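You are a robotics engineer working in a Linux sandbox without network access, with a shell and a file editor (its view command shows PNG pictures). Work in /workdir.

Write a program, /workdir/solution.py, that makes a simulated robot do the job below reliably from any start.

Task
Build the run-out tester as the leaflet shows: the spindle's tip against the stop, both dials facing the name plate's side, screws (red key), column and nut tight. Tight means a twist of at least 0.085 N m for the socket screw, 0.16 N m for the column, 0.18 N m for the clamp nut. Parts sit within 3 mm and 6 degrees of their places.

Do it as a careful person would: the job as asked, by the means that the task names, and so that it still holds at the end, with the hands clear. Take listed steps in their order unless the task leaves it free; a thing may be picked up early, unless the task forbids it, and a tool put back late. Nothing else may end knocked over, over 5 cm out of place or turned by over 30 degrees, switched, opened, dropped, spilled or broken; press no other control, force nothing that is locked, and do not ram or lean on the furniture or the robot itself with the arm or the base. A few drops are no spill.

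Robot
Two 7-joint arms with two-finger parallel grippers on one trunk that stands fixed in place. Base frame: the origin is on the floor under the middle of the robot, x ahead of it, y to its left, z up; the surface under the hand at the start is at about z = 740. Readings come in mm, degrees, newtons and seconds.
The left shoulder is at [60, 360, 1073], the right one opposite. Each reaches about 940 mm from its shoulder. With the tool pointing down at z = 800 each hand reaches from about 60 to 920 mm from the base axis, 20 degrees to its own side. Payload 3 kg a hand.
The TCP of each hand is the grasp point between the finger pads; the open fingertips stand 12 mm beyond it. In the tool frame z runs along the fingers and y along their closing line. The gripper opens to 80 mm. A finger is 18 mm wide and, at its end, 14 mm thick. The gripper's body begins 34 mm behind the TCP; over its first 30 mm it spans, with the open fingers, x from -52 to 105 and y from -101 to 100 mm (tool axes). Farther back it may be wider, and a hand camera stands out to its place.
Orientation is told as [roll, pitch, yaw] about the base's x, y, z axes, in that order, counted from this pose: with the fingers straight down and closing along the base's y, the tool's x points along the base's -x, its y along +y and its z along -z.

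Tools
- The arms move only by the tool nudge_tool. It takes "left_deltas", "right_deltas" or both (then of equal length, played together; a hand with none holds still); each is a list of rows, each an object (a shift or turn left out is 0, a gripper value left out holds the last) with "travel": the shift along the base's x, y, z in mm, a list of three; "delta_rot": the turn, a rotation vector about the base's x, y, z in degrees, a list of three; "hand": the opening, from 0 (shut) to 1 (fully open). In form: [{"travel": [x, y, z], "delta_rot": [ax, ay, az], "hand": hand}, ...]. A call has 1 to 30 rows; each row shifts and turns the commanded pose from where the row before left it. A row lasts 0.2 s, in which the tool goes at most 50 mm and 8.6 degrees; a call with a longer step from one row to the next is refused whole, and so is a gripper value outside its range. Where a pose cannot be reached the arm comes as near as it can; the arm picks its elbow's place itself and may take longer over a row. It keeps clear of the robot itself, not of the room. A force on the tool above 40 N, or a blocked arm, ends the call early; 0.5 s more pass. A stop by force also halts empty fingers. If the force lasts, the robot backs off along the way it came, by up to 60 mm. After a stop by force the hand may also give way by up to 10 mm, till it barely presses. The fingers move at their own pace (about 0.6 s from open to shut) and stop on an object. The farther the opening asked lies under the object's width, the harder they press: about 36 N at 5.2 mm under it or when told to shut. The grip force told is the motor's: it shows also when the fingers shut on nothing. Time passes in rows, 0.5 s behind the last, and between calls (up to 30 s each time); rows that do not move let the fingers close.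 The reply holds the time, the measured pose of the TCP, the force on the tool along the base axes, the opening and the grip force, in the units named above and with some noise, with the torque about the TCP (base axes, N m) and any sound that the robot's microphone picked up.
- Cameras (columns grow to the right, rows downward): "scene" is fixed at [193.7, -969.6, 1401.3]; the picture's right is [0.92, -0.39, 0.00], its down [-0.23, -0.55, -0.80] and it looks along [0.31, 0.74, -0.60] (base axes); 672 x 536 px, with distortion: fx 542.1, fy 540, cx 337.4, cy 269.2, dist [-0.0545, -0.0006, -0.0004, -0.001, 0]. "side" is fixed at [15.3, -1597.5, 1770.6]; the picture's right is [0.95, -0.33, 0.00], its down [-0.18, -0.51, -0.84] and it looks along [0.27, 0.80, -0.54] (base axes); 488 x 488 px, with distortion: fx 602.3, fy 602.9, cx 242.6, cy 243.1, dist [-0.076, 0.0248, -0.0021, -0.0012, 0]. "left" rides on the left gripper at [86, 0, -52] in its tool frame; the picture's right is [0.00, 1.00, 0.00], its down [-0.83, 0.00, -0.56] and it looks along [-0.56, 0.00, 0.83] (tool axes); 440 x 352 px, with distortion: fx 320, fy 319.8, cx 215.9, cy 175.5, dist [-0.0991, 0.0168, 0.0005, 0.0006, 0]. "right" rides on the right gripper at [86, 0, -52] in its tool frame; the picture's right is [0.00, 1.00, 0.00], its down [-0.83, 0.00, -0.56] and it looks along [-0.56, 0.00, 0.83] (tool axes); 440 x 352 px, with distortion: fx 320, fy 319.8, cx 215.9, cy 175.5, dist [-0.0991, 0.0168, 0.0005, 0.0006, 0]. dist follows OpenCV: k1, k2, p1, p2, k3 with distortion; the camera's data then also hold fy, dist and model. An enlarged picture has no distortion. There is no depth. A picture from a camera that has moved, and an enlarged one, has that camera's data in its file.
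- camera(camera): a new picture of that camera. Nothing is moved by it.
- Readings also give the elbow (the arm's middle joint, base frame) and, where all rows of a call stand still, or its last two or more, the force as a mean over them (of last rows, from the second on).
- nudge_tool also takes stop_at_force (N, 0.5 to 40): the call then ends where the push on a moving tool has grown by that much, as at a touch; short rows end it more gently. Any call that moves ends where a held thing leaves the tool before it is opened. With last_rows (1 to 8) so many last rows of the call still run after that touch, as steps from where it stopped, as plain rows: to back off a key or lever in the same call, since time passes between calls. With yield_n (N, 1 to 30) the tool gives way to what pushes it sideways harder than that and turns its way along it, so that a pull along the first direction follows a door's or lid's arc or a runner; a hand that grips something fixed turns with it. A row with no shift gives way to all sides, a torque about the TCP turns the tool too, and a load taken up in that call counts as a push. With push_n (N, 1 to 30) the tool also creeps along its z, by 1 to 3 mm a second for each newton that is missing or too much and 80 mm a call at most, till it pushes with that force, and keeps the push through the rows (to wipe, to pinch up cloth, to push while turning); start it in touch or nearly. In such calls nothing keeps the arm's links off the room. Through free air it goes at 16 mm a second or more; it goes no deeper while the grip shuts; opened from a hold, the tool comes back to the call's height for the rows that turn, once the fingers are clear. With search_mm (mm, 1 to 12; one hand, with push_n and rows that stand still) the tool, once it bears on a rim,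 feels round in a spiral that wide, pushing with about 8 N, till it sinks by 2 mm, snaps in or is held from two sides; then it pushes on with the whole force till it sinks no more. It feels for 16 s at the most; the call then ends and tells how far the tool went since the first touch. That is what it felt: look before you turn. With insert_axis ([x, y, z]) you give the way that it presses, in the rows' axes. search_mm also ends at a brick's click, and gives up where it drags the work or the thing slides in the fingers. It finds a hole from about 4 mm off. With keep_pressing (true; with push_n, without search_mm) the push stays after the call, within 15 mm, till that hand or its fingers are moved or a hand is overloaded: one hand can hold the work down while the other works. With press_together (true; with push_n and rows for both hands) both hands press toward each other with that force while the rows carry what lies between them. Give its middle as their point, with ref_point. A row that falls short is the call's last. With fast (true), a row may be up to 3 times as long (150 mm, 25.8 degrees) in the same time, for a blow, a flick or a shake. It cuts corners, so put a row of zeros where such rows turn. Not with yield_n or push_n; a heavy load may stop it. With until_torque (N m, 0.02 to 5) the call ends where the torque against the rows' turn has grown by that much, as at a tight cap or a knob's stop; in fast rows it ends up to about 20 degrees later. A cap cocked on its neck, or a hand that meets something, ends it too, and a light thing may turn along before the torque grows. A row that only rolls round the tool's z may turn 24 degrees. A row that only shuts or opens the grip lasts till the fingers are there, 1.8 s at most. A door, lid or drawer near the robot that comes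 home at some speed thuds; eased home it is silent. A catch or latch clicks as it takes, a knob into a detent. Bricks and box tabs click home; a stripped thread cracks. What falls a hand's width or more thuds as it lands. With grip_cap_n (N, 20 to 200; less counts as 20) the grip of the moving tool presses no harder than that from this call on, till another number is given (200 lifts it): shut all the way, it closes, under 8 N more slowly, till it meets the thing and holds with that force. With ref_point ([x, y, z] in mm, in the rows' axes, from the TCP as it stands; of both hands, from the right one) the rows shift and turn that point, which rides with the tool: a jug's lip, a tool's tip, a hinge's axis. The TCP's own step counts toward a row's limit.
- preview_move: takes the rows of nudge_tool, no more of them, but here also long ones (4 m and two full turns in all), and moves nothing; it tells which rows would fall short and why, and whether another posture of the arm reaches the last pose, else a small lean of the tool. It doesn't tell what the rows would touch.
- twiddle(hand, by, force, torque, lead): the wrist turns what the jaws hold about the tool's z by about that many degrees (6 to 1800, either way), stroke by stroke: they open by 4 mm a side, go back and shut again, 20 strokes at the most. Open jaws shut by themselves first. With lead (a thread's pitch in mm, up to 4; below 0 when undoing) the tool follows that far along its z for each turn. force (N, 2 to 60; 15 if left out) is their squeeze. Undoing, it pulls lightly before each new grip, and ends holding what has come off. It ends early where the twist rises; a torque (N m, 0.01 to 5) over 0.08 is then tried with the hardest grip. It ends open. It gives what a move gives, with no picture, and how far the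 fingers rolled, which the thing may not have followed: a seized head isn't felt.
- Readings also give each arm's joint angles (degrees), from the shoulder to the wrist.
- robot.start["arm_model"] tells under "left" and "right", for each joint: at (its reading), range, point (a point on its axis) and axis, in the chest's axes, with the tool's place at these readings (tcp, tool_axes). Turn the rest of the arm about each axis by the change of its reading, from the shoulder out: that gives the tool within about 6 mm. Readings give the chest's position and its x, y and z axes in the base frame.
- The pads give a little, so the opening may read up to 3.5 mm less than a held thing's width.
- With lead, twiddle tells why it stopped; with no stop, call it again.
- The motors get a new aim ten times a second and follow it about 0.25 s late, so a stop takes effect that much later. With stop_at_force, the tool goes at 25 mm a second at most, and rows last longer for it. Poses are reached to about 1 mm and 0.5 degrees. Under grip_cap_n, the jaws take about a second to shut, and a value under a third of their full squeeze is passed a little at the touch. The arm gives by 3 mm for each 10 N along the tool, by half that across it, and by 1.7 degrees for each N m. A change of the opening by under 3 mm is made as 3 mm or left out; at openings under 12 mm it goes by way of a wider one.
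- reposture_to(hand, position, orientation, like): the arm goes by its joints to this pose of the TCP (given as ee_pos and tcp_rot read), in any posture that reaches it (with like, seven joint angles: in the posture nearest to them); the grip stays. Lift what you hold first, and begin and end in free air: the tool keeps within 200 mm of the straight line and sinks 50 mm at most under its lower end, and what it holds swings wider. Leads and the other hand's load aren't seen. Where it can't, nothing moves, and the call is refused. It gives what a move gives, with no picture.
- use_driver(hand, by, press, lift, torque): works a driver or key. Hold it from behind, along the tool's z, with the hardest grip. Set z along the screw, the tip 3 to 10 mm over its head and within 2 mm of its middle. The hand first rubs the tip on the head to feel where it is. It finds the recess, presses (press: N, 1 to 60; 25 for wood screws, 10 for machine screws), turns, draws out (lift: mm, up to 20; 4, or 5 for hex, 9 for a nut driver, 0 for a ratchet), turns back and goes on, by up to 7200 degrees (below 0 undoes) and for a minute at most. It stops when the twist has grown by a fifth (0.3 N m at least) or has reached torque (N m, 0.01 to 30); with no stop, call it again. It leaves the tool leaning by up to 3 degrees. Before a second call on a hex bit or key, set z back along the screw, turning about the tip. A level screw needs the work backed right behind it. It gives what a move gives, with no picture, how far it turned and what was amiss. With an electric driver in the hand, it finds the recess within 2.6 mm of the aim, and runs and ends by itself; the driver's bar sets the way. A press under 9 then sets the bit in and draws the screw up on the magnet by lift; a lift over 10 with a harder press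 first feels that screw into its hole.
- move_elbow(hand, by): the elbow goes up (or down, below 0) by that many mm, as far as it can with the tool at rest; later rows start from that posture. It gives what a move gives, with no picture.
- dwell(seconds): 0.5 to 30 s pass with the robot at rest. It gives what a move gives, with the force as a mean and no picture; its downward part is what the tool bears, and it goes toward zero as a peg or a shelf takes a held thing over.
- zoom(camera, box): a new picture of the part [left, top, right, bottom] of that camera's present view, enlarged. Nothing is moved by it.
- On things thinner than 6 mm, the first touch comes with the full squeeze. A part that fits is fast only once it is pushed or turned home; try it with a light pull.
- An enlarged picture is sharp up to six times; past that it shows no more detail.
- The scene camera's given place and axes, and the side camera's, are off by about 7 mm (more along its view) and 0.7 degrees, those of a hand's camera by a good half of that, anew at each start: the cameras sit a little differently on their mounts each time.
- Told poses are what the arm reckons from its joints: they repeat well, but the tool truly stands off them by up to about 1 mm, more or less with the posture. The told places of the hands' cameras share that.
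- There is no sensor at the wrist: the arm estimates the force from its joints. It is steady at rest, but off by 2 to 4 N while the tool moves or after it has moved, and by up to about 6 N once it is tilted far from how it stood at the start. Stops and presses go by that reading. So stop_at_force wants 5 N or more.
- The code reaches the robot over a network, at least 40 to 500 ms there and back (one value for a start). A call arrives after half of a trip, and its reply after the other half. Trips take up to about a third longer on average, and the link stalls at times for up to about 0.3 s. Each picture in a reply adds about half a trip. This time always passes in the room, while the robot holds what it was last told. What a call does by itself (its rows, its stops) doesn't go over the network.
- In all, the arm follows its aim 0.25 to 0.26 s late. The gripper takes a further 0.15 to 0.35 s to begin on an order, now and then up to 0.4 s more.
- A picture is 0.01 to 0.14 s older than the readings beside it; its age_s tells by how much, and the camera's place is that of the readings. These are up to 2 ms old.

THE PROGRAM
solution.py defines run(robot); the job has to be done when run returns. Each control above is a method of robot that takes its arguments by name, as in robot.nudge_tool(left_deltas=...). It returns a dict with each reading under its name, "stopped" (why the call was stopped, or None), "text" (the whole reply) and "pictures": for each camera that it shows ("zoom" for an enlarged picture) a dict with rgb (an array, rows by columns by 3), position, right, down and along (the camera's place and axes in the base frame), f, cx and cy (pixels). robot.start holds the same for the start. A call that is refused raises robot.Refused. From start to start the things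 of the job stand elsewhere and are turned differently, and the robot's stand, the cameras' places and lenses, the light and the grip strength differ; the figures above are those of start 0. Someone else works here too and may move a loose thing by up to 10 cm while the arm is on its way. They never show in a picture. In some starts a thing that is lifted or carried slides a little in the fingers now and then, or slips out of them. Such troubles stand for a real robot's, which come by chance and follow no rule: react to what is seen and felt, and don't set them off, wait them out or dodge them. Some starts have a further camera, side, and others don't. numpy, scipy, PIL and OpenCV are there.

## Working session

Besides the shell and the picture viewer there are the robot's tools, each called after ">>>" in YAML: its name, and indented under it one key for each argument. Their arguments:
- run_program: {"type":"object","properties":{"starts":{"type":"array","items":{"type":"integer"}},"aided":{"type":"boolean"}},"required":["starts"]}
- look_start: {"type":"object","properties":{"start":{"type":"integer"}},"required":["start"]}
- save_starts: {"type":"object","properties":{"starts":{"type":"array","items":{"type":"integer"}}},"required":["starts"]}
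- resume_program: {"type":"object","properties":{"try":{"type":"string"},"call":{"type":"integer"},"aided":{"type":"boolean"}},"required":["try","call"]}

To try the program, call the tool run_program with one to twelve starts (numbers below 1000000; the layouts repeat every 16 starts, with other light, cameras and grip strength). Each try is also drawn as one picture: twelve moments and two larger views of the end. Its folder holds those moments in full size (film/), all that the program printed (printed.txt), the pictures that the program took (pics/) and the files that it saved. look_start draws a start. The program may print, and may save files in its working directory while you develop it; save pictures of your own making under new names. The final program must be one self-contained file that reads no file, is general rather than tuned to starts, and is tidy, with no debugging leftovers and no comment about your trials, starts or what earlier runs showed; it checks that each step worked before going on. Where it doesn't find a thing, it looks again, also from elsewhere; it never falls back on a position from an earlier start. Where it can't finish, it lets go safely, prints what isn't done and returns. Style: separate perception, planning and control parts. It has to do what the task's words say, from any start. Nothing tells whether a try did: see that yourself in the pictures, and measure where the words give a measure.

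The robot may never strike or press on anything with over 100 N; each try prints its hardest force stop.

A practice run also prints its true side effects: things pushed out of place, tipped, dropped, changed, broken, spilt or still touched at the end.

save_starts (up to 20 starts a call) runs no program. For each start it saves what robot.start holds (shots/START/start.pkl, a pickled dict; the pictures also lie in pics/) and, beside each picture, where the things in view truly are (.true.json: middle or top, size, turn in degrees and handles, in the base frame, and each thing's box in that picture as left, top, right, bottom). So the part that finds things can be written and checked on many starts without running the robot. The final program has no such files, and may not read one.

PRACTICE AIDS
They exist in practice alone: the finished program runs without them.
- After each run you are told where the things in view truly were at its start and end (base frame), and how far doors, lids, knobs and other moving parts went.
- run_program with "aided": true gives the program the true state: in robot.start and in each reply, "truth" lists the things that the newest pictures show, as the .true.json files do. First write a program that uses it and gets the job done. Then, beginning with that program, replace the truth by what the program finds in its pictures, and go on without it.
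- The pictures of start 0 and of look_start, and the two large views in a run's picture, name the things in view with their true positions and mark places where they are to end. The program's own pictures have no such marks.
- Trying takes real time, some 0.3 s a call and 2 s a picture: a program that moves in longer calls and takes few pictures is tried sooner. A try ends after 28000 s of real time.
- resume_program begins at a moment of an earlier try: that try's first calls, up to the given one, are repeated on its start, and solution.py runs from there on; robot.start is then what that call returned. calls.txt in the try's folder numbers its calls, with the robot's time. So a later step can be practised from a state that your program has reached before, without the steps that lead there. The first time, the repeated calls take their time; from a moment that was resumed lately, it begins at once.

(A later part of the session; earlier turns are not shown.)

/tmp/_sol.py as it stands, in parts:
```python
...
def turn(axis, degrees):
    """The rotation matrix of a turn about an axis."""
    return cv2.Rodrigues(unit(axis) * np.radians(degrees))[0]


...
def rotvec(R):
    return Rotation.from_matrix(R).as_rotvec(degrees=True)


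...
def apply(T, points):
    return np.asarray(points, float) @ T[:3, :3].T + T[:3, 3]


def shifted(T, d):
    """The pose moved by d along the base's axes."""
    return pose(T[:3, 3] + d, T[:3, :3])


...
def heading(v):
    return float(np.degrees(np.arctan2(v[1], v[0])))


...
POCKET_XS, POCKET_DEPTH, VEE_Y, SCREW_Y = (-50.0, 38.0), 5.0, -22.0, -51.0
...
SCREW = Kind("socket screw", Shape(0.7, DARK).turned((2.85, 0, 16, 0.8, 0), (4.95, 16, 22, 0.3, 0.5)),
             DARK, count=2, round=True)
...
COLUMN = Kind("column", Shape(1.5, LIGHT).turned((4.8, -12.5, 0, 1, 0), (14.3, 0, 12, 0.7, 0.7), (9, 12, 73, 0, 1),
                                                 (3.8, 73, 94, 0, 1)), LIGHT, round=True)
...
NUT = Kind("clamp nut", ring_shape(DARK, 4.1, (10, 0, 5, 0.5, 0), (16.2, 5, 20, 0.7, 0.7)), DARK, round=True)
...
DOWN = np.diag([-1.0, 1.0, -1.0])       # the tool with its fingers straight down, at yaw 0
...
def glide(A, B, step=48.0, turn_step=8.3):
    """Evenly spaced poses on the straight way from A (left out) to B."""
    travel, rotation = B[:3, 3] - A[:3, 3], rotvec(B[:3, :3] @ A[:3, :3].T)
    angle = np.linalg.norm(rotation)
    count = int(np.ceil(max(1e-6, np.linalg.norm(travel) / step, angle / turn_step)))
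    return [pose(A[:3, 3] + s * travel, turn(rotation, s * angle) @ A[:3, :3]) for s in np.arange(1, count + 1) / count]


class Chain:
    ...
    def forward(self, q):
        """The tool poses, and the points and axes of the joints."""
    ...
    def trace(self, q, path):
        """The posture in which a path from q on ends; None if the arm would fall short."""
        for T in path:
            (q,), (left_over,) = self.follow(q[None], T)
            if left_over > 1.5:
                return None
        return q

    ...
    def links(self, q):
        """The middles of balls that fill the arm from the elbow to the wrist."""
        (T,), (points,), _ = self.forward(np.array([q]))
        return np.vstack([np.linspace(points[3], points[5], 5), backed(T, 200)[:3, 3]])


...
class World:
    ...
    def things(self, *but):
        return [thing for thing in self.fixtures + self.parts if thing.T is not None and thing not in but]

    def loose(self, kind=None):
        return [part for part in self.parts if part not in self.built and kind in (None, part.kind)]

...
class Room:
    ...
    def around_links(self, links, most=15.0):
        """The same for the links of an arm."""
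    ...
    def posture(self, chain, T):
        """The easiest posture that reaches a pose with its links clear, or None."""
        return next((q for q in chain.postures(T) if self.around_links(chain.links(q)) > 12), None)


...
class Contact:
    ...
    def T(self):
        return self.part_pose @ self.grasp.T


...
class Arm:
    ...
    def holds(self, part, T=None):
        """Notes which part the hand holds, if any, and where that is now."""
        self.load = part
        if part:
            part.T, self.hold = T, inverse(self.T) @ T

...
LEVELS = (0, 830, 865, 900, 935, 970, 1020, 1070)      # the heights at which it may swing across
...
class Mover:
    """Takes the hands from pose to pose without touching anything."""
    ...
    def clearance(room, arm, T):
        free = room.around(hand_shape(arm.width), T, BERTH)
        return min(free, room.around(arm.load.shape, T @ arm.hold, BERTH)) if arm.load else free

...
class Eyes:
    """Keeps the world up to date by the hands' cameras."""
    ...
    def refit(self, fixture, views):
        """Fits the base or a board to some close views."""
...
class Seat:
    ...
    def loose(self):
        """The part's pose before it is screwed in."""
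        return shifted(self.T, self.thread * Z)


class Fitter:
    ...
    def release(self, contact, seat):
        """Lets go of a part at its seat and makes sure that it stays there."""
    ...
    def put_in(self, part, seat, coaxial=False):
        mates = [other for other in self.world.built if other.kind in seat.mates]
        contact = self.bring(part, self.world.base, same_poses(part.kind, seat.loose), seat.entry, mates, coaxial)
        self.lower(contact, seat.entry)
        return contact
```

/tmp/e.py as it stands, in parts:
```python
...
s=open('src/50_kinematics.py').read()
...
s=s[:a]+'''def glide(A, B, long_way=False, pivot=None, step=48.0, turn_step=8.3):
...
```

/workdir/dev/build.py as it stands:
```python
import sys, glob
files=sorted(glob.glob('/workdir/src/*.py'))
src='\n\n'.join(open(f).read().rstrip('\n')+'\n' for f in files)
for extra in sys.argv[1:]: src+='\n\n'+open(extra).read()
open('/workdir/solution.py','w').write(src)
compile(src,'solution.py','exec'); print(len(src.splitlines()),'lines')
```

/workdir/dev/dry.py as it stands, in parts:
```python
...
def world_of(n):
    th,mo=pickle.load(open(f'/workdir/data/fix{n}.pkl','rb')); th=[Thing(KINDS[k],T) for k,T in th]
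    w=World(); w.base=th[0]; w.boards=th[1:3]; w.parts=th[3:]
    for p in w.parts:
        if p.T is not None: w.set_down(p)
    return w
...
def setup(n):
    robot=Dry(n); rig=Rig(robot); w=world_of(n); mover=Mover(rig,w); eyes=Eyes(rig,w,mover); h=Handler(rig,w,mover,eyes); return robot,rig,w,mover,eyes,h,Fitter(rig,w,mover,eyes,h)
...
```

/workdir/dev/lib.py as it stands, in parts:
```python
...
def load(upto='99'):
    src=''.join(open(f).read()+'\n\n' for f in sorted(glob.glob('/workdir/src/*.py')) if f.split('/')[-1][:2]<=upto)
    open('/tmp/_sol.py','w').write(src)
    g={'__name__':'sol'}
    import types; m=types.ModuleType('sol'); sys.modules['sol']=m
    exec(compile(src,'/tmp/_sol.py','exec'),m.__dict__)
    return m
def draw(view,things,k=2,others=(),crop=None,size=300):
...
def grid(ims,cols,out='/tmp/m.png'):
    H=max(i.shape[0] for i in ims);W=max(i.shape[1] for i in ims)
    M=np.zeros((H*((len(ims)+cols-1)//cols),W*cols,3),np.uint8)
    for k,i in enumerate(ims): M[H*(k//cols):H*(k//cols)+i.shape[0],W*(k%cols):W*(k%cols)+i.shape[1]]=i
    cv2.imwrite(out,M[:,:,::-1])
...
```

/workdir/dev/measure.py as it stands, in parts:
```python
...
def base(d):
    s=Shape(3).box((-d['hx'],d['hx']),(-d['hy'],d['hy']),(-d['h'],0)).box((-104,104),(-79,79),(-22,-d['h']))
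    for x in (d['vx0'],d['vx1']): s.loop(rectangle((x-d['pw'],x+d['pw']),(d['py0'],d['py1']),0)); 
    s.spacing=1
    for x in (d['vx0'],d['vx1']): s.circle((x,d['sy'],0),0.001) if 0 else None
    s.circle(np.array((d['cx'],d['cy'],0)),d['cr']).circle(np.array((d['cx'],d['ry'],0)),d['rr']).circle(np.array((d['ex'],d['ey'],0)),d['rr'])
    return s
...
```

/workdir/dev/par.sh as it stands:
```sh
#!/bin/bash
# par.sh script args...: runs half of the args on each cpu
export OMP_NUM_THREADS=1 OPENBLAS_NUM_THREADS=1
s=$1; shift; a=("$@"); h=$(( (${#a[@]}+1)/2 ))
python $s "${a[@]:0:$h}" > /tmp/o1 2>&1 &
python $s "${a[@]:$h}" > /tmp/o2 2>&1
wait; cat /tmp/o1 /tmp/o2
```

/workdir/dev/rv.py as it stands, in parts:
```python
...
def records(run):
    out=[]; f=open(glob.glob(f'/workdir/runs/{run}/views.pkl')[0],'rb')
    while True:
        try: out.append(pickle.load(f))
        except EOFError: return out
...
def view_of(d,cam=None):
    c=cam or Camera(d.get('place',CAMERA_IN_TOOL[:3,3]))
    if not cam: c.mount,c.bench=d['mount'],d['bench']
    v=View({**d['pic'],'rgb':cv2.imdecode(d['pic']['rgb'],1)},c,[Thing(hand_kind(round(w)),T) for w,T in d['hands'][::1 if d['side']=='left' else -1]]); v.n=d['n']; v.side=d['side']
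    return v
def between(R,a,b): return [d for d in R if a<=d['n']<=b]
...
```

```bash
cd /workdir && (echo "MODE='A'"; cat dev/x_exp.py) > /tmp/x.py && python dev/build.py dev/debug.py /tmp/x.py && (C=9 nohup sh -c 'OMP_NUM_THREADS=1 OPENBLAS_NUM_THREADS=1 python dev/dry.py $(seq 0 15)' > /tmp/dry.txt 2>&1 &) ; sleep 45; cat /tmp/dry.txt
```

```text
2605 lines
== layout 0
   plan socket screw tilt82 8s 9.3 l w10 o22 lean22 c0.3 | l w10 o22 lean60 c7.0
```

>>> run_program:
  starts: [6]

```text
start 6: the program ran to its end; ended at 231 s after 108 calls; force stops 0; side effects: vee block is still touched; picture: runs/018_start6/film.png
truly, at the start (base frame, mm): tester base middle [561.0, -5.0, 751.0], turned -175.0 degrees; vee block middle [389.0, 191.0, 767.0], turned 57.0 degrees; vee block middle [539.0, 463.0, 767.0], turned 18.0 degrees; end stop middle [542.0, 299.0, 782.0], turned -83.0 degrees; guide rod middle [549.0, 239.0, 800.0], turned -83.0 degrees; test spindle middle [623.0, 334.0, 770.0], turned -174.0 degrees; height sleeve middle [483.0, -406.0, 775.0], turned -61.0 degrees; gauge arm middle [423.0, -260.0, 766.0], turned 180.0 degrees; thrust washer middle [370.0, -134.0, 744.0], turned 105.0 degrees; dial indicator middle [686.0, -302.0, 756.0], turned 105.0 degrees; dial indicator middle [359.0, -254.0, 760.0], turned 114.0 degrees; socket screw middle [574.0, 392.0, 754.0], turned 134.0 degrees; socket screw middle [470.0, 326.0, 754.0], turned -163.0 degrees; column middle [563.0, -435.0, 761.0], turned -122.0 degrees; clamp nut middle [386.0, -385.0, 760.0], turned -22.0 degrees; red tee key middle [435.0, 225.0, 806.0], turned -83.0 degrees
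truly, at the end (base frame, mm): tester base middle [561.0, -5.0, 751.0], turned -175.0 degrees; vee block middle [521.0, 24.0, 785.0], turned -176.0 degrees; vee block middle [608.0, 34.0, 777.0], turned -175.0 degrees; end stop middle [542.0, 299.0, 782.0], turned -83.0 degrees; guide rod middle [549.0, 239.0, 800.0], turned -83.0 degrees; test spindle middle [623.0, 334.0, 770.0], turned -174.0 degrees; height sleeve middle [483.0, -406.0, 775.0], turned -61.0 degrees; gauge arm middle [423.0, -260.0, 766.0], turned 180.0 degrees; thrust washer middle [370.0, -134.0, 744.0], turned 105.0 degrees; dial indicator middle [686.0, -302.0, 756.0], turned 105.0 degrees; dial indicator middle [359.0, -254.0, 760.0], turned 114.0 degrees; socket screw middle [574.0, 392.0, 754.0], turned 134.0 degrees; socket screw middle [470.0, 326.0, 754.0], turned -163.0 degrees; column middle [563.0, -435.0, 761.0], turned -122.0 degrees; clamp nut middle [386.0, -385.0, 760.0], turned -22.0 degrees; red tee key middle [435.0, 225.0, 806.0], turned -83.0 degrees
```

```bash
cd /workdir && cut -c1-330 runs/018_start6/log.txt; cat /tmp/dry.txt
```

```text
[11 t16 c4] base [559.6, -3.8, 762.7] z[-0.0, 0.0, 1.0] yaw-175 [('vee board', 1.49, [512.0, 323.0], 97), ('vee board', 1.28, [513.0, -318.0], 91), ('leaflet', 2.12, [705.0, -351.0], -92), ('rag', 0.0, [780.0, 83.0], 0)]
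[37 t58 c36] survey [561.0, -5.4, 761.5] z[-0.0, -0.0, 1.0] yaw-175 [('gauge ', 1.7), ('key', 1.76), ('vee bl', 1.02), ('vee bl', 0.77), ('end st', 1.75), ('washer', 1.29), ('dial', 0.87), ('dial', 0.0), ('column', 0.7), ('spindl', 1.37), ('guide ', 1.44), ('sleeve', 0.73), ('clamp ', 0.92), ('socket', 0.74), ('socket', 0.69)] M
[37 t58 c36] STATE surveyed
[37 t58 c36] ===== vee block
[41 t98 c37] confirm vee block True 1.12 None [538.8, 463.7, 767.0] z[-0.05, 0.42, 0.91] yaw18
[41 t98 c37] plan vee block 0.5 l w14 o26 lean25 c0.5 G[0.0, -2.0, 22.0] | l w14 o26 lean0 c0.0 G[0.0, -2.0, 22.0]
[45 t104 c37] sight 1.30 [-0.  -0.2 -0.4] 0.1
[48 t108 c37] gripped w 13.9 missed [0.8 0.4 0.1] F [0.  0.7 1.4]
[50 t110 c37] in_hand 0.65 [-0.3, -0.1, -0.4] [ 0.1 -0.5 -0. ]
[56 t116 c37] in_hand 0.61 [-0.1, 0.0, -0.1] [ 0.  -0.6 -0. ]
[56 t116 c37] refit 0.56 [0.2 0.8 1.4] [ 0.05 -0.12  0.1 ]
[59 t120 c37]     nudge_tool l 5 {'stop_at_force': 8.0} F [0.3, -0.3, 0.3] Tz -0.03 w 13.9 z 783.4 yaw -85 :: stopped in row 5 (left hand): FORCE; 
[60 t132 c37]     nudge_tool l 3 {'push_n': 12, 'search_mm': 4, 'insert_axis': [0, 0, -1]} F [-0.7, 0.3, 2.2] Tz 0.05 w 13.9 z 780.6 yaw -85 :: the left tool went since the first touch: [-0.2, 0.6, -2.3] | stopped in row 3 (left hand): it sank and bears again, or is held from two sides; 
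[60 t132 c37] lowered [-0.1  0.2  0.8] [ 1.4  0.2 -0.4] F [-0.7  0.3  2.2]
[64 t135 c37] finds_at vee block True 0.73
[64 t135 c37] ===== vee block
[68 t142 c38] confirm vee block True 0.76 None [389.2, 191.1, 767.0] z[-0.0, -0.0, 1.0] yaw57
[68 t142 c38] plan vee block 1.4 l w30 o42 lean0 c0.8 G[0.0, 0.0, 27.0] | l w30 o42 lean0 c0.0 G[0.0, 0.0, 27.0]
[74 t153 c38] sight 1.31 [-0.2  0.1 -0.2] 0.2
[77 t158 c38] gripped w 29.9 missed [ 0.9  0.  -0.6] F [-1.2 -0.6  1.7]
[79 t160 c38] in_hand 0.64 [0.0, -0.1, -0.2] [ 0.1 -0.1 -0.4]
[85 t169 c38] in_hand 0.52 [0.0, 0.1, 0.1] [-0.   0.1 -0.2]
[85 t169 c38] refit 0.57 [ 0.5 -0.6 -0.6] [-0.02 -0.04 -0.24]
[88 t173 c38]     nudge_tool l 5 {'stop_at_force': 8.0} F [0.2, -0.5, 1.5] Tz 0.1 w 29.9 z 788.6 yaw -175 :: stopped in row 4 (left hand): FORCE; 
[89 t190 c38]     nudge_tool l 3 {'push_n': 12, 'search_mm': 4, 'insert_axis': [0, 0, -1]} F [-1.9, -0.9, 7.7] Tz 0.07 w 29.9 z 788.3 yaw -177 :: the left tool went since the first touch: [-2.9, -0.3, -0.2]
[90 t191 c38]   ! lower the vee block did not go in
[90 t191 c38] FAIL the vee block did not go in
[94 t192 c38] in_hand 0.57 [0.1, -0.1, -0.2] [ 0.1  0.3 -0.2]
[94 t192 c38] refit 0.57 [-0.   0.4 -0.5] [-0.03 -0.02 -0.02]
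[97 t196 c38]     nudge_tool l 5 {'stop_at_force': 8.0} F [0.6, 0.8, 0.8] Tz -0.04 w 29.9 z 788.3 yaw -176 :: stopped in row 5 (left hand): FORCE; 
[98 t207 c38]     nudge_tool l 3 {'push_n': 12, 'search_mm': 4, 'insert_axis': [0, 0, -1]} F [0.3, -2.8, 4.8] Tz -0.05 w 29.9 z 788.3 yaw -176 :: the left tool went since the first touch: [-10.7, -1.2, 0.0]
[99 t208 c38]   ! lower the vee block did not go in
[99 t208 c38] FAIL the vee block did not go in
[103 t209 c38] in_hand 0.57 [0.0, 0.0, -0.1] [ 0.1  0.  -0.2]
[103 t209 c38] refit 0.57 [ 0.1 -0.2  0.5] [0.01 0.06 0.01]
[106 t212 c38]     nudge_tool l 5 {'stop_at_force': 8.0} F [-0.9, -0.9, -0.3] Tz 0.05 w 29.9 z 788.1 yaw -176 :: stopped in row 3 (left hand): FORCE; 
[107 t230 c38]     nudge_tool l 3 {'push_n': 12, 'search_mm': 4, 'insert_axis': [0, 0, -1]} F [-2.1, 1.7, 8.7] Tz 0.02 w 29.9 z 788.0 yaw -176 :: the left tool went since the first touch: [1.4, -0.2, -0.2]
[108 t231 c38]   ! lower the vee block did not go in
[108 t231 c38] FAIL the vee block did not go in
[108 t231 c39] Traceback (most recent call last):
  File "solution.py", line 2588, in run
    for x in POCKET_XS: put(Seat(VEE,pose((x,VEE_Y,-5)),5))
                        ~~~^^^^^^^^^^^^^^^^^^^^^^^^^^^^^^^^
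  File "solution.py", line 2582, in put
    attempt(lambda: f.release(f.put_in(pickpart(seat.kind),seat),seat))
    ~~~~~~~^^^^^^^^^^^^^^^^^^^^^^^^^^^^^^^^^^^^^^^^^^^^^^^^^^^^^^^^^^^^
  File "solution.py", line 2578, in attempt
    raise Failure('gave up')
<run_path>.Failure: gave up

[108 t231 c39] end MB 464
== layout 0
   plan socket screw tilt82 8s 9.3 l w10 o22 lean22 c0.3 | l w10 o22 lean60 c7.0
   plan clamp nut tilt0 10s None
   aside clamp nut 2s 1.6 r w32 o44 lean30 c0.8 | r w32 o44 lean30 c0.6
   sim 629s calls 361 pics 58 repost 89 cpu 52
== layout 1
   plan socket screw tilt82 2s None
   aside socket screw 2s 4.9 l w10 o22 lean8 c2.1 | l w10 o17 lean8 c0.8
   plan socket screw tilt82 3s 11.5 l w10 o22 lean37 c3.3 | l w10 o22 lean45 c6.5
   aside spindle 0s None
   plan column tilt95 12s None
   aside column 0s None
   aside dial 2s 2.8 r w41 o53 lean26 c0.6 | r w41 o53 lean30 c1.3
   plan column tilt95 5s None
   aside column 0s None
   FAIL column: no grasp of the column was found @bring>fetch>uncover
   plan column tilt95 4s None
   aside column 0s None
   FAIL column: no grasp of the column was found @bring>fetch>uncover
   plan column tilt95 4s None
   aside column 0s None
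   FAIL column: no grasp of the column was found @bring>fetch>uncover
   FAIL gauge arm: no clear way was found @bring>fetch>pick>travel
   FAIL gauge arm: no clear way was found @bring>fetch>pick>travel
   FAIL gauge arm: no clear way was found @bring>fetch>pick>travel
   sim 601s calls 345 pics 68 repost 92 cpu 60
== layout 2
   plan socket screw tilt77 5s 10.3 l w6 o10 lean2 c2.5 | r w10 o22 lean15 c0.5 HO lean52
   aside socket screw 1s 2.4 l w10 o22 lean13 c0.3 | l w10 o22 lean9 c0.3
   plan socket screw tilt82 4s None
   aside socket screw 1s 4.6 l w10 o22 lean0 c0.1 | l w10 o22 lean4 c0.2 rough
   plan socket screw tilt82 2s None
   aside socket screw 0s 1.2 l w10 o22 lean8 c0.2 | l w10 o22 lean8 c0.1
   plan socket screw tilt82 2s None
   aside guide rod 0s None
   FAIL socket screw: no grasp of the socket screw was found @bring>fetch>uncover
   plan socket screw tilt82 2s None
   aside socket screw 0s 1.2 l w10 o22 lean8 c0.2 | l w10 o22 lean8 c0.1
   plan socket screw tilt82 2s None
   aside socket screw 0s 1.2 l w10 o22 lean8 c0.2 | l w10 o22 lean8 c0.1
   plan socket screw tilt82 2s None
   aside guide rod 0s None
   FAIL socket screw: no grasp of the socket screw was found @bring>fetch>uncover
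   plan socket screw tilt82 2s None
   aside socket screw 0s 1.2 l w10 o22 lean8 c0.2 | l w10 o22 lean8 c0.1
   plan socket screw tilt82 2s None
   aside socket screw 0s 1.2 l w10 o22 lean8 c0.2 | l w10 o22 lean8 c0.1
   plan socket screw tilt82 2s None
   aside guide rod 0s None
   FAIL socket screw: no grasp of the socket screw was found @bring>fetch>uncover
   sim 680s calls 422 pics 70 repost 107 cpu 50
== layout 3
   plan socket screw tilt76 3s None
   aside socket screw 2s None
   FAIL socket screw: no grasp of the socket screw was found @bring>fetch>uncover
   plan socket screw tilt76 3s None
   aside socket screw 2s None
   FAIL socket screw: no grasp of the socket screw was found @bring>fetch>uncover
   plan socket screw tilt76 3s None
   aside socket screw 2s None
   FAIL socket screw: no grasp of the socket screw was found @bring>fetch>uncover
   FAIL washer: no clear way was found @bring>fetch>pick>travel
   FAIL washer: no clear way was found @bring>fetch>pick>travel
   FAIL washer: no clear way was found @bring>fetch>pick>travel
   plan clamp nut tilt0 7s None
   aside clamp nut 1s 1.5 r w32 o44 lean15 c1.1 | r w32 o44 lean15 c0.2
   sim 620s calls 343 pics 62 repost 92 cpu 55
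== layout 4
   plan socket screw tilt75 4s None
   aside socket screw 1s None
   FAIL socket screw: no grasp of the socket screw was found @bring>fetch>uncover
   plan socket screw tilt75 4s None
   aside socket screw 1s None
   FAIL socket screw: no grasp of the socket screw was found @bring>fetch>uncover
   plan socket screw tilt75 4s None
   aside socket screw 1s None
   FAIL socket screw: no grasp of the socket screw was found @bring>fetch>uncover
   FAIL gauge arm: no clear way was found @bring>travel
   FAIL gauge arm: no clear way was found @bring>travel
   FAIL gauge arm: no clear way was found @bring>travel
   sim 518s calls 301 pics 56 repost 76 cpu 38
== layout 5
   plan socket screw tilt76 4s 11.4 l w6 o10 lean14 c3.7 | r w10 o22 lean0 c0.0 HO lean52
   aside socket screw 7s 6.4 l w8 o20 lean20 c1.1 | l w8 o15 lean16 c0.9 rough
   FAIL gauge arm: no clear way was found @bring>travel
   FAIL gauge arm: no clear way was found @bring>travel
   FAIL gauge arm: no clear way was found @bring>travel
   plan clamp nut tilt34 8s None
   aside clamp nut 6s 3.0 r w32 o44 lean33 c1.5 | r w32 o44 lean27 c0.6
   sim 572s calls 344 pics 56 repost 81 cpu 48
== layout 6
   FAIL clamp nut: no clear way was found @bring>fetch>pick>travel
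   FAIL clamp nut: no clear way was found @bring>fetch>pick>travel
   FAIL clamp nut: no clear way was found @bring>fetch>pick>travel
   sim 544s calls 313 pics 58 repost 72 cpu 32
== layout 7
   FAIL vee block: no clear way was found @bring>fetch>pick>travel
   FAIL vee block: no clear way was found @bring>fetch>pick>travel
   FAIL vee block: no clear way was found @bring>fetch>pick>travel
   plan socket screw tilt82 3s None
   aside socket screw 1s 4.6 l w12 o24 lean0 c0.3 | l w12 o24 lean0 c0.0 rough
   plan socket screw tilt82 2s 9.8 l w10 o22 lean22 c0.5 | l w10 o22 lean60 c7.4
   sim 519s calls 328 pics 60 repost 77 cpu 26
== layout 8
   plan socket screw tilt82 4s None
   aside socket screw 3s 5.0 l w20 o32 lean0 c0.6 | l w20 o32 lean1 c0.2 rough
   plan socket screw tilt82 2s 10.3 l w10 o22 lean22 c1.2 | l w10 o22 lean60 c7.1
   FAIL socket screw: no clear way was found @bring>fetch>pick>travel
   plan socket screw tilt82 2s 10.3 l w10 o22 lean22 c1.2 | l w10 o22 lean60 c7.1
   aside socket screw 0s 1.5 l w10 o22 lean8 c0.3 | l w10 o22 lean8 c0.3
   plan socket screw tilt82 1s None
   aside socket screw 0s 1.5 l w10 o22 lean8 c0.4 | l w10 o22 lean8 c0.2
   plan socket screw tilt82 2s 11.1 r w10 o22 lean37 c2.0 | r w10 o22 lean45 c3.9
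   aside dial 6s 4.2 l w41 o53 lean18 c0.5 | l w41 o53 lean15 c0.1
   FAIL clamp nut: no clear way was found @bring>travel
   FAIL clamp nut: no clear way was found @bring>travel
   FAIL clamp nut: no clear way was found @bring>travel
   sim 684s calls 400 pics 66 repost 101 cpu 38
== layout 9
   plan socket screw tilt76 3s 9.9 l w10 o22 lean31 c2.5 | l w10 o22 lean45 c5.0
   FAIL washer: no clear way was found @bring>travel
   FAIL washer: no clear way was found @bring>travel
   FAIL washer: no clear way was found @bring>travel
   sim 550s calls 322 pics 54 repost 76 cpu 27
== layout 10
   plan socket screw tilt77 3s 10.4 r w10 o22 lean32 c1.8 | r w10 o22 lean45 c5.0
   aside socket screw 2s 6.9 l w10 o14 lean15 c2.8 | l w10 o14 lean10 c1.6
   aside dial 1s 4.2 r w8 o20 lean18 c0.9 | r w8 o20 lean15 c0.1
   plan column tilt95 4s None
   aside column 0s None
   aside washer 2s 1.3 r w28 o40 lean6 c0.3 | r w28 o40 lean0 c0.2
   plan column tilt95 4s None
   aside column 0s None
   FAIL column: no grasp of the column was found @bring>fetch>uncover
   plan column tilt95 4s None
   aside column 0s None
   FAIL column: no grasp of the column was found @bring>fetch>uncover
   plan column tilt95 4s None
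   aside column 0s None
   FAIL column: no grasp of the column was found @bring>fetch>uncover
   plan clamp nut tilt0 5s None
   aside clamp nut 2s 1.2 r w32 o44 lean15 c0.9 | r w32 o44 lean15 c0.1
   sim 638s calls 375 pics 66 repost 102 cpu 60
== layout 11
   plan vee block tilt90 1s None
   aside vee block 0s 3.3 l w30 o42 lean30 c1.0 | l w30 o42 lean30 c0.6
   plan vee block tilt90 2s 9.2 l w34 o46 lean30 c0.8 | r w14 o26 lean15 c0.4 HO lean71
   FAIL vee block: no clear way was found @bring>fetch>hand_over>travel
   pass_on 6.9 l w34 o41 lean71 c0.0 | r w14 o26 lean15 c0.4 HO lean71
   FAIL vee block: no clear way was found @bring>fetch>hand_over>travel
   pass_on 6.9 l w34 o41 lean71 c0.0 | r w14 o26 lean15 c0.4 HO lean71
   FAIL vee block: no clear way was found @bring>fetch>hand_over>travel
   plan socket screw tilt78 3s None
   aside socket screw 2s 3.6 l w10 o22 lean3 c1.4 | l w10 o22 lean9 c0.2
   plan socket screw tilt103 5s None
   aside socket screw 2s None
   FAIL socket screw: no grasp of the socket screw was found @bring>fetch>uncover
   plan socket screw tilt103 5s None
   aside socket screw 2s None
   FAIL socket screw: no grasp of the socket screw was found @bring>fetch>uncover
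   plan socket screw tilt103 5s None
   aside socket screw 2s None
   FAIL socket screw: no grasp of the socket screw was found @bring>fetch>uncover
   plan dial tilt90 1s None
   aside dial 1s 5.7 r w41 o53 lean0 c2.3 | r w41 o53 lean0 c0.1
   sim 642s calls 380 pics 62 repost 91 cpu 60
== layout 12
```

```bash
cd /workdir && cat dev/rv.py | head -40; python dev/rv.py 018_start6:82:104
```

```text
"""Replay helpers for views.pkl of a run."""
import sys,time; sys.path.insert(0,'/workdir/dev'); from lib import *
S=load(); from sol import *
KINDS={k.name:k for k in PARTS+(BASE,VEE_BOARD,GAUGE_BOARD,LEAFLET)}
def records(run):
    out=[]; f=open(glob.glob(f'/workdir/runs/{run}/views.pkl')[0],'rb')
    while True:
        try: out.append(pickle.load(f))
        except EOFError: return out
def _thing(k,T): return Thing(KINDS[k] if isinstance(k,str) else Kind('rag',Shape(8,SOFT).solid(k),SOFT),T)
def world_of(d):
    th=[_thing(*t) for t in d['things']]; w=World(); n=len(w.parts); nb=d.get('nb',2)
    w.base,w.boards,w.scenery,w.parts=th[0],th[1:1+nb],th[1+nb:-n],th[-n:]; w.built=[w.parts[i] for i in d.get('built',[])]
    return w
def view_of(d,cam=None):
    c=cam or Camera(d.get('place',CAMERA_IN_TOOL[:3,3]))
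    if not cam: c.mount,c.bench=d['mount'],d['bench']
    v=View({**d['pic'],'rgb':cv2.imdecode(d['pic']['rgb'],1)},c,[Thing(hand_kind(round(w)),T) for w,T in d['hands'][::1 if d['side']=='left' else -1]]); v.n=d['n']; v.side=d['side']
    return v
def between(R,a,b): return [d for d in R if a<=d['n']<=b]
def evid(w,views,*but): return Evidence(views,[t for t in w.fixtures if t.kind.colour!=SOFT],w.known(*but))
def part(w,name,i=0): return [p for p in w.parts if p.kind.name.startswith(name)][i]
if __name__=='__main__':
    ims=[]
    for spec in sys.argv[1:]:   # run:a:b[:name[:i]]
        run,a,b,*nm=spec.split(':'); 
        for d in between(records(run),int(a),int(b)):
            w=world_of(d); v=view_of(d); th=[t for t in w.things() if t.kind.colour!=SOFT]
            if nm and nm[0]=='raw': im=v.rgb.copy()
            else: im=draw(v,[part(w,nm[0],int(nm[1]) if nm[1:] else 0)] if nm else th,1,th)
            cv2.putText(im,f"{run[-2:]}:{d['n']}",(3,14),0,0.5,(255,255,0)); ims.append(im)
    grid(ims,min(3,len(ims)) if len(ims)!=4 else 2)
```

View /tmp/m.png

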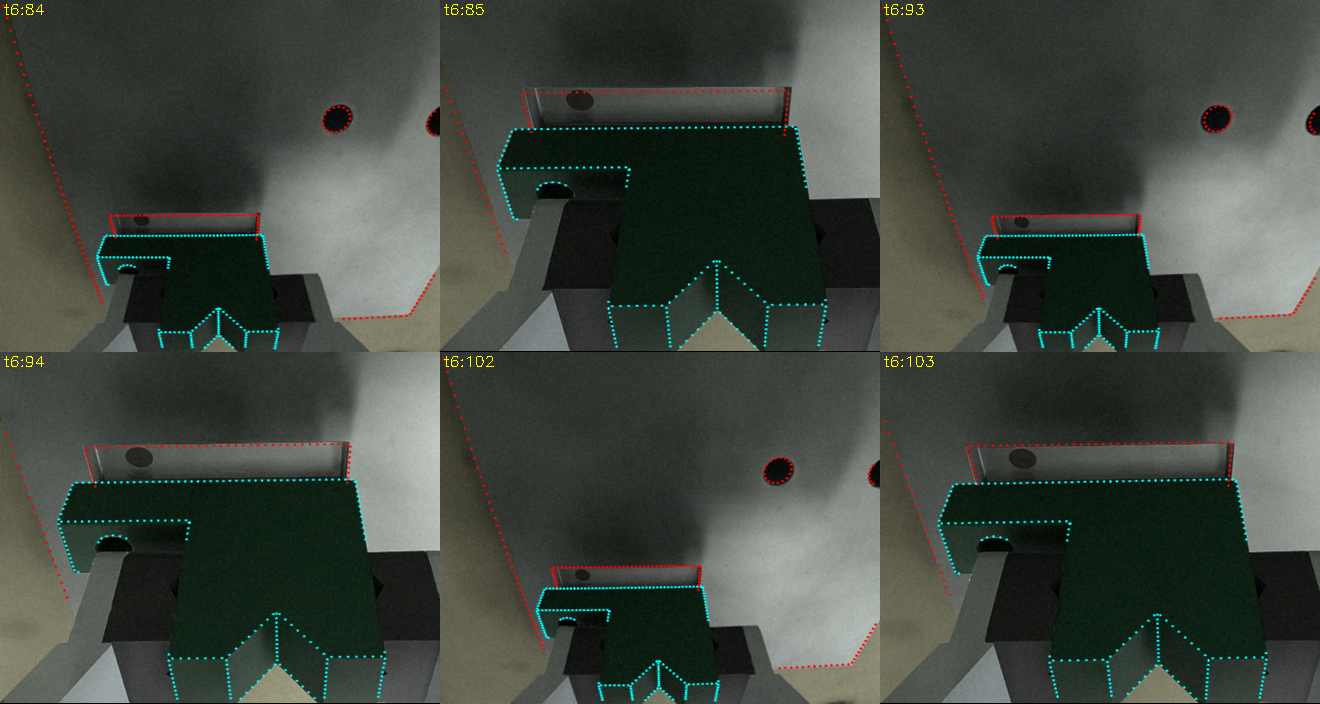

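```bash
cd /workdir && cat src/35_fit.py && cat > /tmp/a.py <<'E'
import sys; sys.path.insert(0,'/workdir/dev'); from rv import *
R=records('018_start6'); ims=[]
for a,b in ((55,56),(84,85),(93,94),(102,103)):
    ds=between(R,a,b); w=world_of(ds[0]); vs=[view_of(d) for d in ds]
    e=Eyes(None,w,None); T0=w.base.T.copy(); e.refit(w.base,vs)
    print(a,w.base.T[:3,3].round(2),round(heading(w.base.T[:3,0]),2),rotvec(w.base.T[:3,:3]@turn(Z,175)).round(2), 'tool',ds[0]['hands'][0][1][:3,3].round(1), rotvec(ds[0]['hands'][0][1][:3,:3]@DOWN).round(2))
    x=POCKET_XS[a>60]
    for y in (-56,-11):
        ims.append(draw(vs[1],w.things()[:1],1,w.things(),crop=(apply(w.base.T,(x,y,0)),11),size=330))
grid(ims,4)
E
python /tmp/a.py
```

```text
# ======================================================================================
# Perception: the fit of a thing's edges to pictures
# ======================================================================================

class Matches:
    """The picture edges that lie within reach (mm) of a thing's edge points in one view."""

    def __init__(self, view, thing, reach, others=(), stride=1):
        self.view, self.thing, T = view, thing, thing.T
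        local, tangents = thing.shape.outline(apply(inverse(T), view.eye), stride)
        points = apply(T, local)
        seen = view.sees(points, others, thing)
        self.local, points, tangents = local[seen], points[seen], tangents[seen] @ T[:3, :3].T
        self.count, self.share = len(points), seen.mean() if len(seen) else 0.0
        if self.count < 4:
            return
        self.scale = view.scale(points.mean(0))
        self.reach = max(2.0, reach * self.scale)
        self.pixels = view.project(points)
        self.normals = unit(view.project(points + 0.1 * tangents) - self.pixels)[:, ::-1] * (1, -1)
        step = max(1.0, self.reach / 8, self.scale / 4)
        steps = int(np.ceil(self.reach / step)) + 1
        strength, across = view.contrast(self.pixels, self.normals, steps, step)
        before, middle, after = strength[:, :-2], strength[:, 1:-1], strength[:, 2:]
        fine = 0.5 * (before - after) / np.minimum(before - 2 * middle + after, -1e-6)
        self.offsets = (np.arange(1 - steps, steps) + np.clip(fine, -0.5, 0.5)) * step
        self.quality = ((middle >= before) & (middle > after)) * edge_quality(middle, across[:, 1:-1])

    def residuals(self, T):
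        """For each point: the way to the likeliest edge in pixels, and the weight of that edge."""
        moved = np.sum((self.view.project(apply(T, self.local)) - self.pixels) * self.normals, axis=1)
        ways = self.offsets - moved[:, None]
        weights = self.quality / (1 + (ways / (0.6 * self.reach)) ** 2) ** 2
        best = weights.argmax(axis=1)[:, None]
        return np.take_along_axis(ways, best, 1)[:, 0], np.take_along_axis(weights, best, 1)[:, 0]

    def jacobian(self, T, about):
        """How the points move along their normals with a small shift and turn about a point."""
        points = apply(T, self.local)
        q = (points - self.view.eye) @ self.view.T[:3, :3]
        n = self.normals * self.view.f / q[:, 2:]
        g = np.column_stack([n, -np.sum(n * q[:, :2], axis=1) / q[:, 2]]) @ self.view.T[:3, :3].T
        return np.hstack([g, np.cross(points - about, g)])

    @property
    def trust(self):
        """The weight of one pixel of residual: neighbouring points err together, and so do the models."""
        return 0.25 / (0.4 ** 2 + (0.15 * self.scale) ** 2 + (0.12 * self.reach) ** 2)


@dataclass
class Prior:
    """A belief that a pose is near T: the doubts (mm, degrees) along and about the axes R, at the point held."""
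    T: np.ndarray
    shift: tuple = (50, 50, 50)
    turn: tuple = (90, 90, 90)
    R: np.ndarray = field(default_factory=lambda: np.eye(3))
    held: np.ndarray = None

    def pull(self, T, pivot):
        """The stiffness, and the pull back to the belief, for a pose that turns about its own point pivot."""
        held = pivot if self.held is None else apply(inverse(self.T), self.held)
        H, lever = np.zeros((6, 6)), np.eye(6)
        H[:3, :3] = self.R / np.square(self.shift) @ self.R.T
        H[3:, 3:] = self.R / np.radians(self.turn) ** 2 @ self.R.T
        lever[:3, 3:] = np.cross(T[:3, :3] @ (held - pivot), np.eye(3))
        back = np.concatenate([apply(self.T, held) - apply(T, held), np.radians(rotvec(self.T[:3, :3] @ T[:3, :3].T))])
        return lever.T @ H @ lever, lever.T @ H @ back


def lying_flat(T):
    return Prior(T, (50, 50, 0.4), (0.05, 0.05, 90))


def fit(things, views, reaches, others=(), priors=None, cameras=(), stride=1):
    """Moves things, and the mounts of the cameras named, until their edges match the views."""
    priors = priors or [Prior(thing.T) for thing in things]
    size = 6 * (len(things) + len(cameras))
    block = lambda i: slice(6 * i, 6 * i + 6)
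    for reach in reaches:
        matches = [(i, Matches(view, thing, reach, others, stride)) for i, thing in enumerate(things) for view in views]
        matches += [(None, Matches(view, view.hands[0], min(reach, 0.6 * reach + 0.1, 5)))
                    for view in views if view.camera in cameras]
        for _ in range(3):
            H, g = np.zeros((size, size)), np.zeros(size)
            for i, m in matches:
                if m.count >= 4:
                    T, J = m.thing.T, np.zeros((m.count, size))
                    if i is not None:
                        J[:, block(i)] = m.jacobian(T, m.thing.centre)
                    if m.view.camera in cameras:
                        J[:, block(len(things) + cameras.index(m.view.camera))] = \
                            -m.jacobian(T, m.view.eye) @ np.kron(np.eye(2), m.view.T[:3, :3])
                    ways, weights = m.residuals(T)
                    weights = weights * m.trust * (1.0 if i is None else stride)
                    H += J.T @ (J * weights[:, None])
                    g += J.T @ (weights * ways)
            pulls = [prior.pull(thing.T, thing.shape.centre) for thing, prior in zip(things, priors)]
            pulls += [Prior(np.eye(4), (5, 5, 5), (0.5, 0.5, 0.5)).pull(camera.mount, 0 * Z) for camera in cameras]
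            for i, (stiffness, pull) in enumerate(pulls):
                H[block(i), block(i)] += stiffness + np.diag([0.05] * 3 + [10.0] * 3)
                g[block(i)] += pull
            steps = np.linalg.solve(H, g).reshape(-1, 6)
            for thing, step in zip(things, steps):
                thing.T = twisted(thing.T, step, thing.centre)
            for camera, step in zip(cameras, steps[len(things):]):
                camera.mount = camera.mount @ twisted(np.eye(4), step, 0 * Z)
            for view in views if cameras else ():
                view.place()


def edge_score(thing, views, others=(), stride=1):
    """From 0 to 1: how well the edges that should show do show; and how many views' worth of them that is."""
    matches = [m for m in (Matches(view, thing, 1.2, others, stride) for view in views) if m.count >= 4]
    shares = [m.share for m in matches]
    return sum(m.share * m.residuals(thing.T)[1].mean() for m in matches) / max(sum(shares), 1e-9), sum(shares)
55 [561.17  -4.65 762.92] -174.67 [ 0.08 -0.17  0.33] tool [609.1  22.7 794.2] [  0.53   0.26 -84.8 ]
84 [561.7   -5.3  762.28] -174.91 [ 0.06 -0.21  0.09] tool [520.2  12.9 798.7] [   0.62   -0.28 -174.8 ]
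93 [561.66  -4.94 761.75] -174.94 [ 0.03 -0.23  0.06] tool [520.7  13.1 797.9] [ 3.100e-01 -1.400e-01 -1.756e+02]
102 [561.77  -5.1  762.28] -174.93 [ 0.05 -0.17  0.07] tool [520.9  13.7 798. ] [  -0.29   -0.47 -175.5 ]
```

View /tmp/m.png

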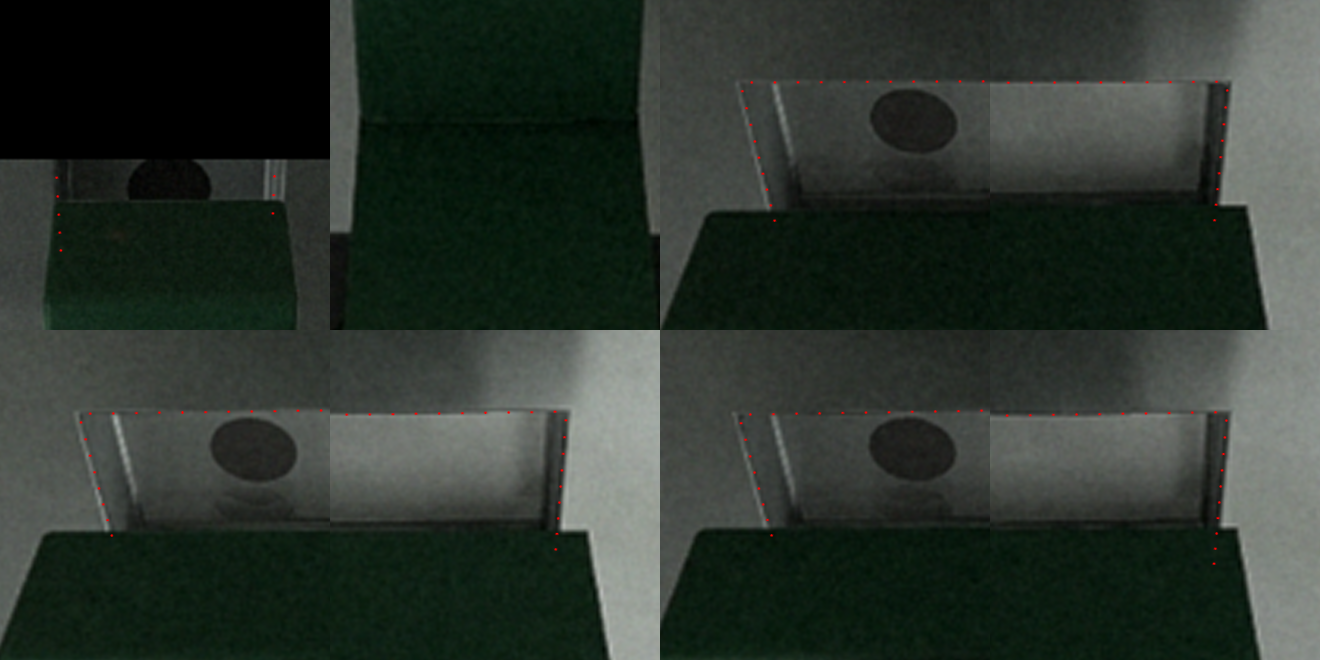

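```bash
cd /workdir && sed -n '/== layout 12/,$p' /tmp/dry.txt | uniq | cut -c1-130; cat > dev/whynot.py <<'E'
"""Dry run that explains the first 'no clear way'."""
import sys; sys.path.insert(0,'/workdir/dev'); from dry import *
_tr=Mover.travel
def tr(s,arm,goal,like=None,then=None):
    try: return _tr(s,arm,goal,like,then)
    except Failure as e:
        if 'no clear' not in str(e) or then is None and like is None: raise
        room=s.room(arm); ch=arm.chain; like=room.posture(ch,goal) if like is None else like
        print(' from',arm.side,arm.aim[:3,3].round(),arm.aim[:3,2].round(2),arm.joints.round(),'free %.1f'%s.clearance(room,arm,arm.aim),'load',arm.load and arm.load.kind.name)
        print(' to  ',goal[:3,3].round(),goal[:3,2].round(2),like.round(),'free %.1f'%s.clearance(room,arm,goal))
        for nm,T,q in (('start',arm.aim,arm.joints),('goal',goal,like)):
            out=[]
            for level in LEVELS[1:]:
                path=glide(T,shifted(T,Z*max(level-T[2,3],0)),16); top=ch.trace(q,[T]+path[::-3][::-1])
                out.append(f"{level}:{'ok' if top is not None else 'SHORT'}/{min(s.clearance(room,arm,P) for P in path):.0f}")
            print('  ',nm,*out)
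        for level in LEVELS[3::2]:
            tops=[ch.trace(q,[T]+glide(T,shifted(T,Z*max(level-T[2,3],0)))) for T,q in ((arm.aim,arm.joints),(goal,like))]
            if all(t is not None for t in tops):
                P=np.linspace(*tops,25); Ts=ch.forward(P)[0]
                print('   swing',level,'clear %.0f'%min(s.clearance(room,arm,T) for T in Ts),'links %.0f'%min(room.around_links(ch.links(q)) for q in P),'lowest %.0f'%Ts[:,2,3].min())
        raise StopIteration
Mover.travel=tr
for n in map(int,sys.argv[1:]):
    robot,rig,w,mover,eyes,h,f=setup(n); print('== layout',n)
    try:
      for seat in SEATS:
        ps=[p for p in w.loose(seat.kind) if p.T is not None]
        if not ps: continue
        part=ps[0]
        if seat.kind is SCREW: w.built.append(part)
        else:
            try: f.release(f.put_in(part,seat,seat.kind in (COLUMN,NUT)),seat)
            except Failure: [a.holds(None) for a in rig.arms]; w.built.append(part)
        part.T=w.base.T@seat.T
    except StopIteration: print('  at',seat.kind.name)
E
dev/par.sh dev/whynot.py 1 3 4 5 6 7 8 9 11
```

```text
== layout 12
   FAIL clamp nut: no clear way was found @bring>fetch>pick>travel
   sim 532s calls 320 pics 58 repost 75 cpu 31
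== layout 13
  missing socket screw
   FAIL gauge arm: no clear way was found @bring>fetch>pick>travel
   sim 457s calls 266 pics 50 repost 67 cpu 15
== layout 14
   plan socket screw tilt77 4s None
   aside socket screw 1s None
   FAIL socket screw: no grasp of the socket screw was found @bring>fetch>uncover
   plan socket screw tilt77 3s None
   aside socket screw 1s None
   FAIL socket screw: no grasp of the socket screw was found @bring>fetch>uncover
   plan socket screw tilt77 3s None
   aside socket screw 1s None
   FAIL socket screw: no grasp of the socket screw was found @bring>fetch>uncover
   sim 518s calls 307 pics 58 repost 74 cpu 40
== layout 15
   FAIL vee block: no clear way was found @bring>travel
   FAIL socket screw: a place cannot be looked at @bring>fetch>uncover>locate>_confirm>views_of>go_and_see
== layout 1
 from right [ 367. -137.  908.] [ 0.  0. -1.] [  35.  -11.    1.  159.    0.   32. -174.] free 14.0 load None
 to   [ 330. -165.  817.] [-0. -0. -1.] [  16.   15.   10.  163.  -40.    4. -196.] free 14.0
   start 830:ok/14 865:ok/14 900:ok/14 935:ok/14 970:ok/14 1020:ok/14 1070:ok/14
   goal 830:SHORT/14 865:SHORT/14 900:SHORT/14 935:SHORT/14 970:SHORT/14 1020:SHORT/14 1070:SHORT/14
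  at gauge arm
== layout 3
 from right [ 455. -410.  861.] [-0.3   0.17 -0.94] [ -10.    7.    0.  143.    9.   49. -167.] free 14.0 load None
 to   [ 393. -369.  808.] [-0.06 -0.05 -1.  ] [ -16.   16.    6.  161.  -39.    8. -196.] free 14.0
   start 830:ok/14 865:ok/14 900:ok/14 935:ok/14 970:ok/14 1020:ok/14 1070:ok/14
   goal 830:SHORT/14 865:SHORT/14 900:SHORT/14 935:SHORT/14 970:SHORT/14 1020:SHORT/14 1070:SHORT/14
  at washer
== layout 4
 from right [ 399. -186.  789.] [-0.08 -0.   -1.  ] [ 44.  14. -14. 155.  19.  17. 106.] free 14.0 load gauge arm
 to   [442.  85. 875.] [ 0. -0. -1.] [ 48.  27.   1. 119.  -1.  33. -48.] free 10.0
   start 830:ok/14 865:ok/14 900:SHORT/14 935:SHORT/14 970:SHORT/14 1020:SHORT/14 1070:SHORT/14
   goal 830:ok/10 865:ok/10 900:ok/14 935:ok/14 970:ok/14 1020:ok/14 1070:ok/14
  at gauge arm
== layout 5
 from right [ 366. -176.  789.] [-0. -0. -1.] [ 53.  12. -16. 161.  24.   8. 103.] free 14.0 load gauge arm
 to   [434.  75. 875.] [-0.  0. -1.] [ 49.  26.  -0. 122.   0.  32.  18.] free 10.0
   start 830:ok/14 865:SHORT/14 900:SHORT/14 935:SHORT/14 970:SHORT/14 1020:SHORT/14 1070:SHORT/14
   goal 830:ok/10 865:ok/10 900:ok/14 935:ok/14 970:ok/14 1020:ok/14 1070:ok/14
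  at gauge arm
== layout 6
 from right [ 388. -386.  894.] [-0.25  0.15 -0.96] [ -7. -10.  -1. 158.   9.  48.  16.] free 14.0 load None
 to   [ 386. -385.  810.] [ 0.  0. -1.] [ -22.   16.    6.  162.  -46.    2. -195.] free 14.0
   start 830:ok/14 865:ok/14 900:ok/14 935:ok/14 970:ok/14 1020:ok/14 1070:ok/14
   goal 830:SHORT/14 865:SHORT/14 900:SHORT/14 935:SHORT/14 970:SHORT/14 1020:SHORT/14 1070:SHORT/14
  at clamp nut
== layout 7
 from left [467. 309. 902.] [-0.29  0.   -0.96] [  6.   2.  -0. 142.   2.  53.   5.] free 14.0 load None
 to   [454. 315. 820.] [ 0.26  0.   -0.97] [  4.  22.   9. 158.  25. -16. -12.] free 14.0
   start 830:ok/14 865:ok/14 900:ok/14 935:ok/14 970:ok/14 1020:ok/14 1070:ok/14
   goal 830:ok/14 865:SHORT/14 900:SHORT/14 935:SHORT/14 970:SHORT/14 1020:SHORT/14 1070:SHORT/14
  at vee block
== layout 8
 from right [ 425. -360.  786.] [ 0.  0. -1.] [ -22.   13.   15.  159.  -26.    8. -191.] free 14.0 load clamp nut
 to   [480. -19. 882.] [ 0. -0. -1.] [ 38.  17.   1. 129.  -1.  34.  91.] free 10.0
   start 830:ok/14 865:SHORT/14 900:SHORT/14 935:SHORT/14 970:SHORT/14 1020:SHORT/14 1070:SHORT/14
   goal 830:ok/10 865:ok/10 900:ok/14 935:ok/14 970:ok/14 1020:ok/14 1070:ok/14
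  at clamp nut
== layout 9
 from right [ 414. -280.  782.] [-0.  0. -1.] [  -8.   14.   14.  160.  -27.    7. -193.] free 14.0 load washer
 to   [514. 105. 878.] [ 0. -0. -1.] [ 45.  34.   0. 104.  -0.  41.  88.] free 10.0
   start 830:ok/14 865:SHORT/14 900:SHORT/14 935:SHORT/14 970:SHORT/14 1020:SHORT/14 1070:SHORT/14
   goal 830:ok/10 865:ok/10 900:ok/14 935:ok/14 970:ok/14 1020:ok/14 1070:ok/14
  at washer
== layout 11
 from right [ 340. -462. 1264.] [-0. -0. -1.] [-20. -45.   0. 130.   0.  95.  15.] free 14.0 load None
 to   [ 567. -139.  864.] [-0.57  0.75 -0.33] [ -0.  41.  11. 105.  51.  84.  39.] free 9.8
   start 830:ok/14 865:ok/14 900:ok/14 935:ok/14 970:ok/14 1020:ok/14 1070:ok/14
   goal 830:ok/10 865:ok/10 900:ok/-3 935:ok/-1 970:ok/-1 1020:ok/-0 1070:ok/-0
   swing 900 clear 1 links 15 lowest 900
   swing 970 clear 13 links 15 lowest 970
   swing 1070 clear 14 links 15 lowest 1070
  at vee block
```

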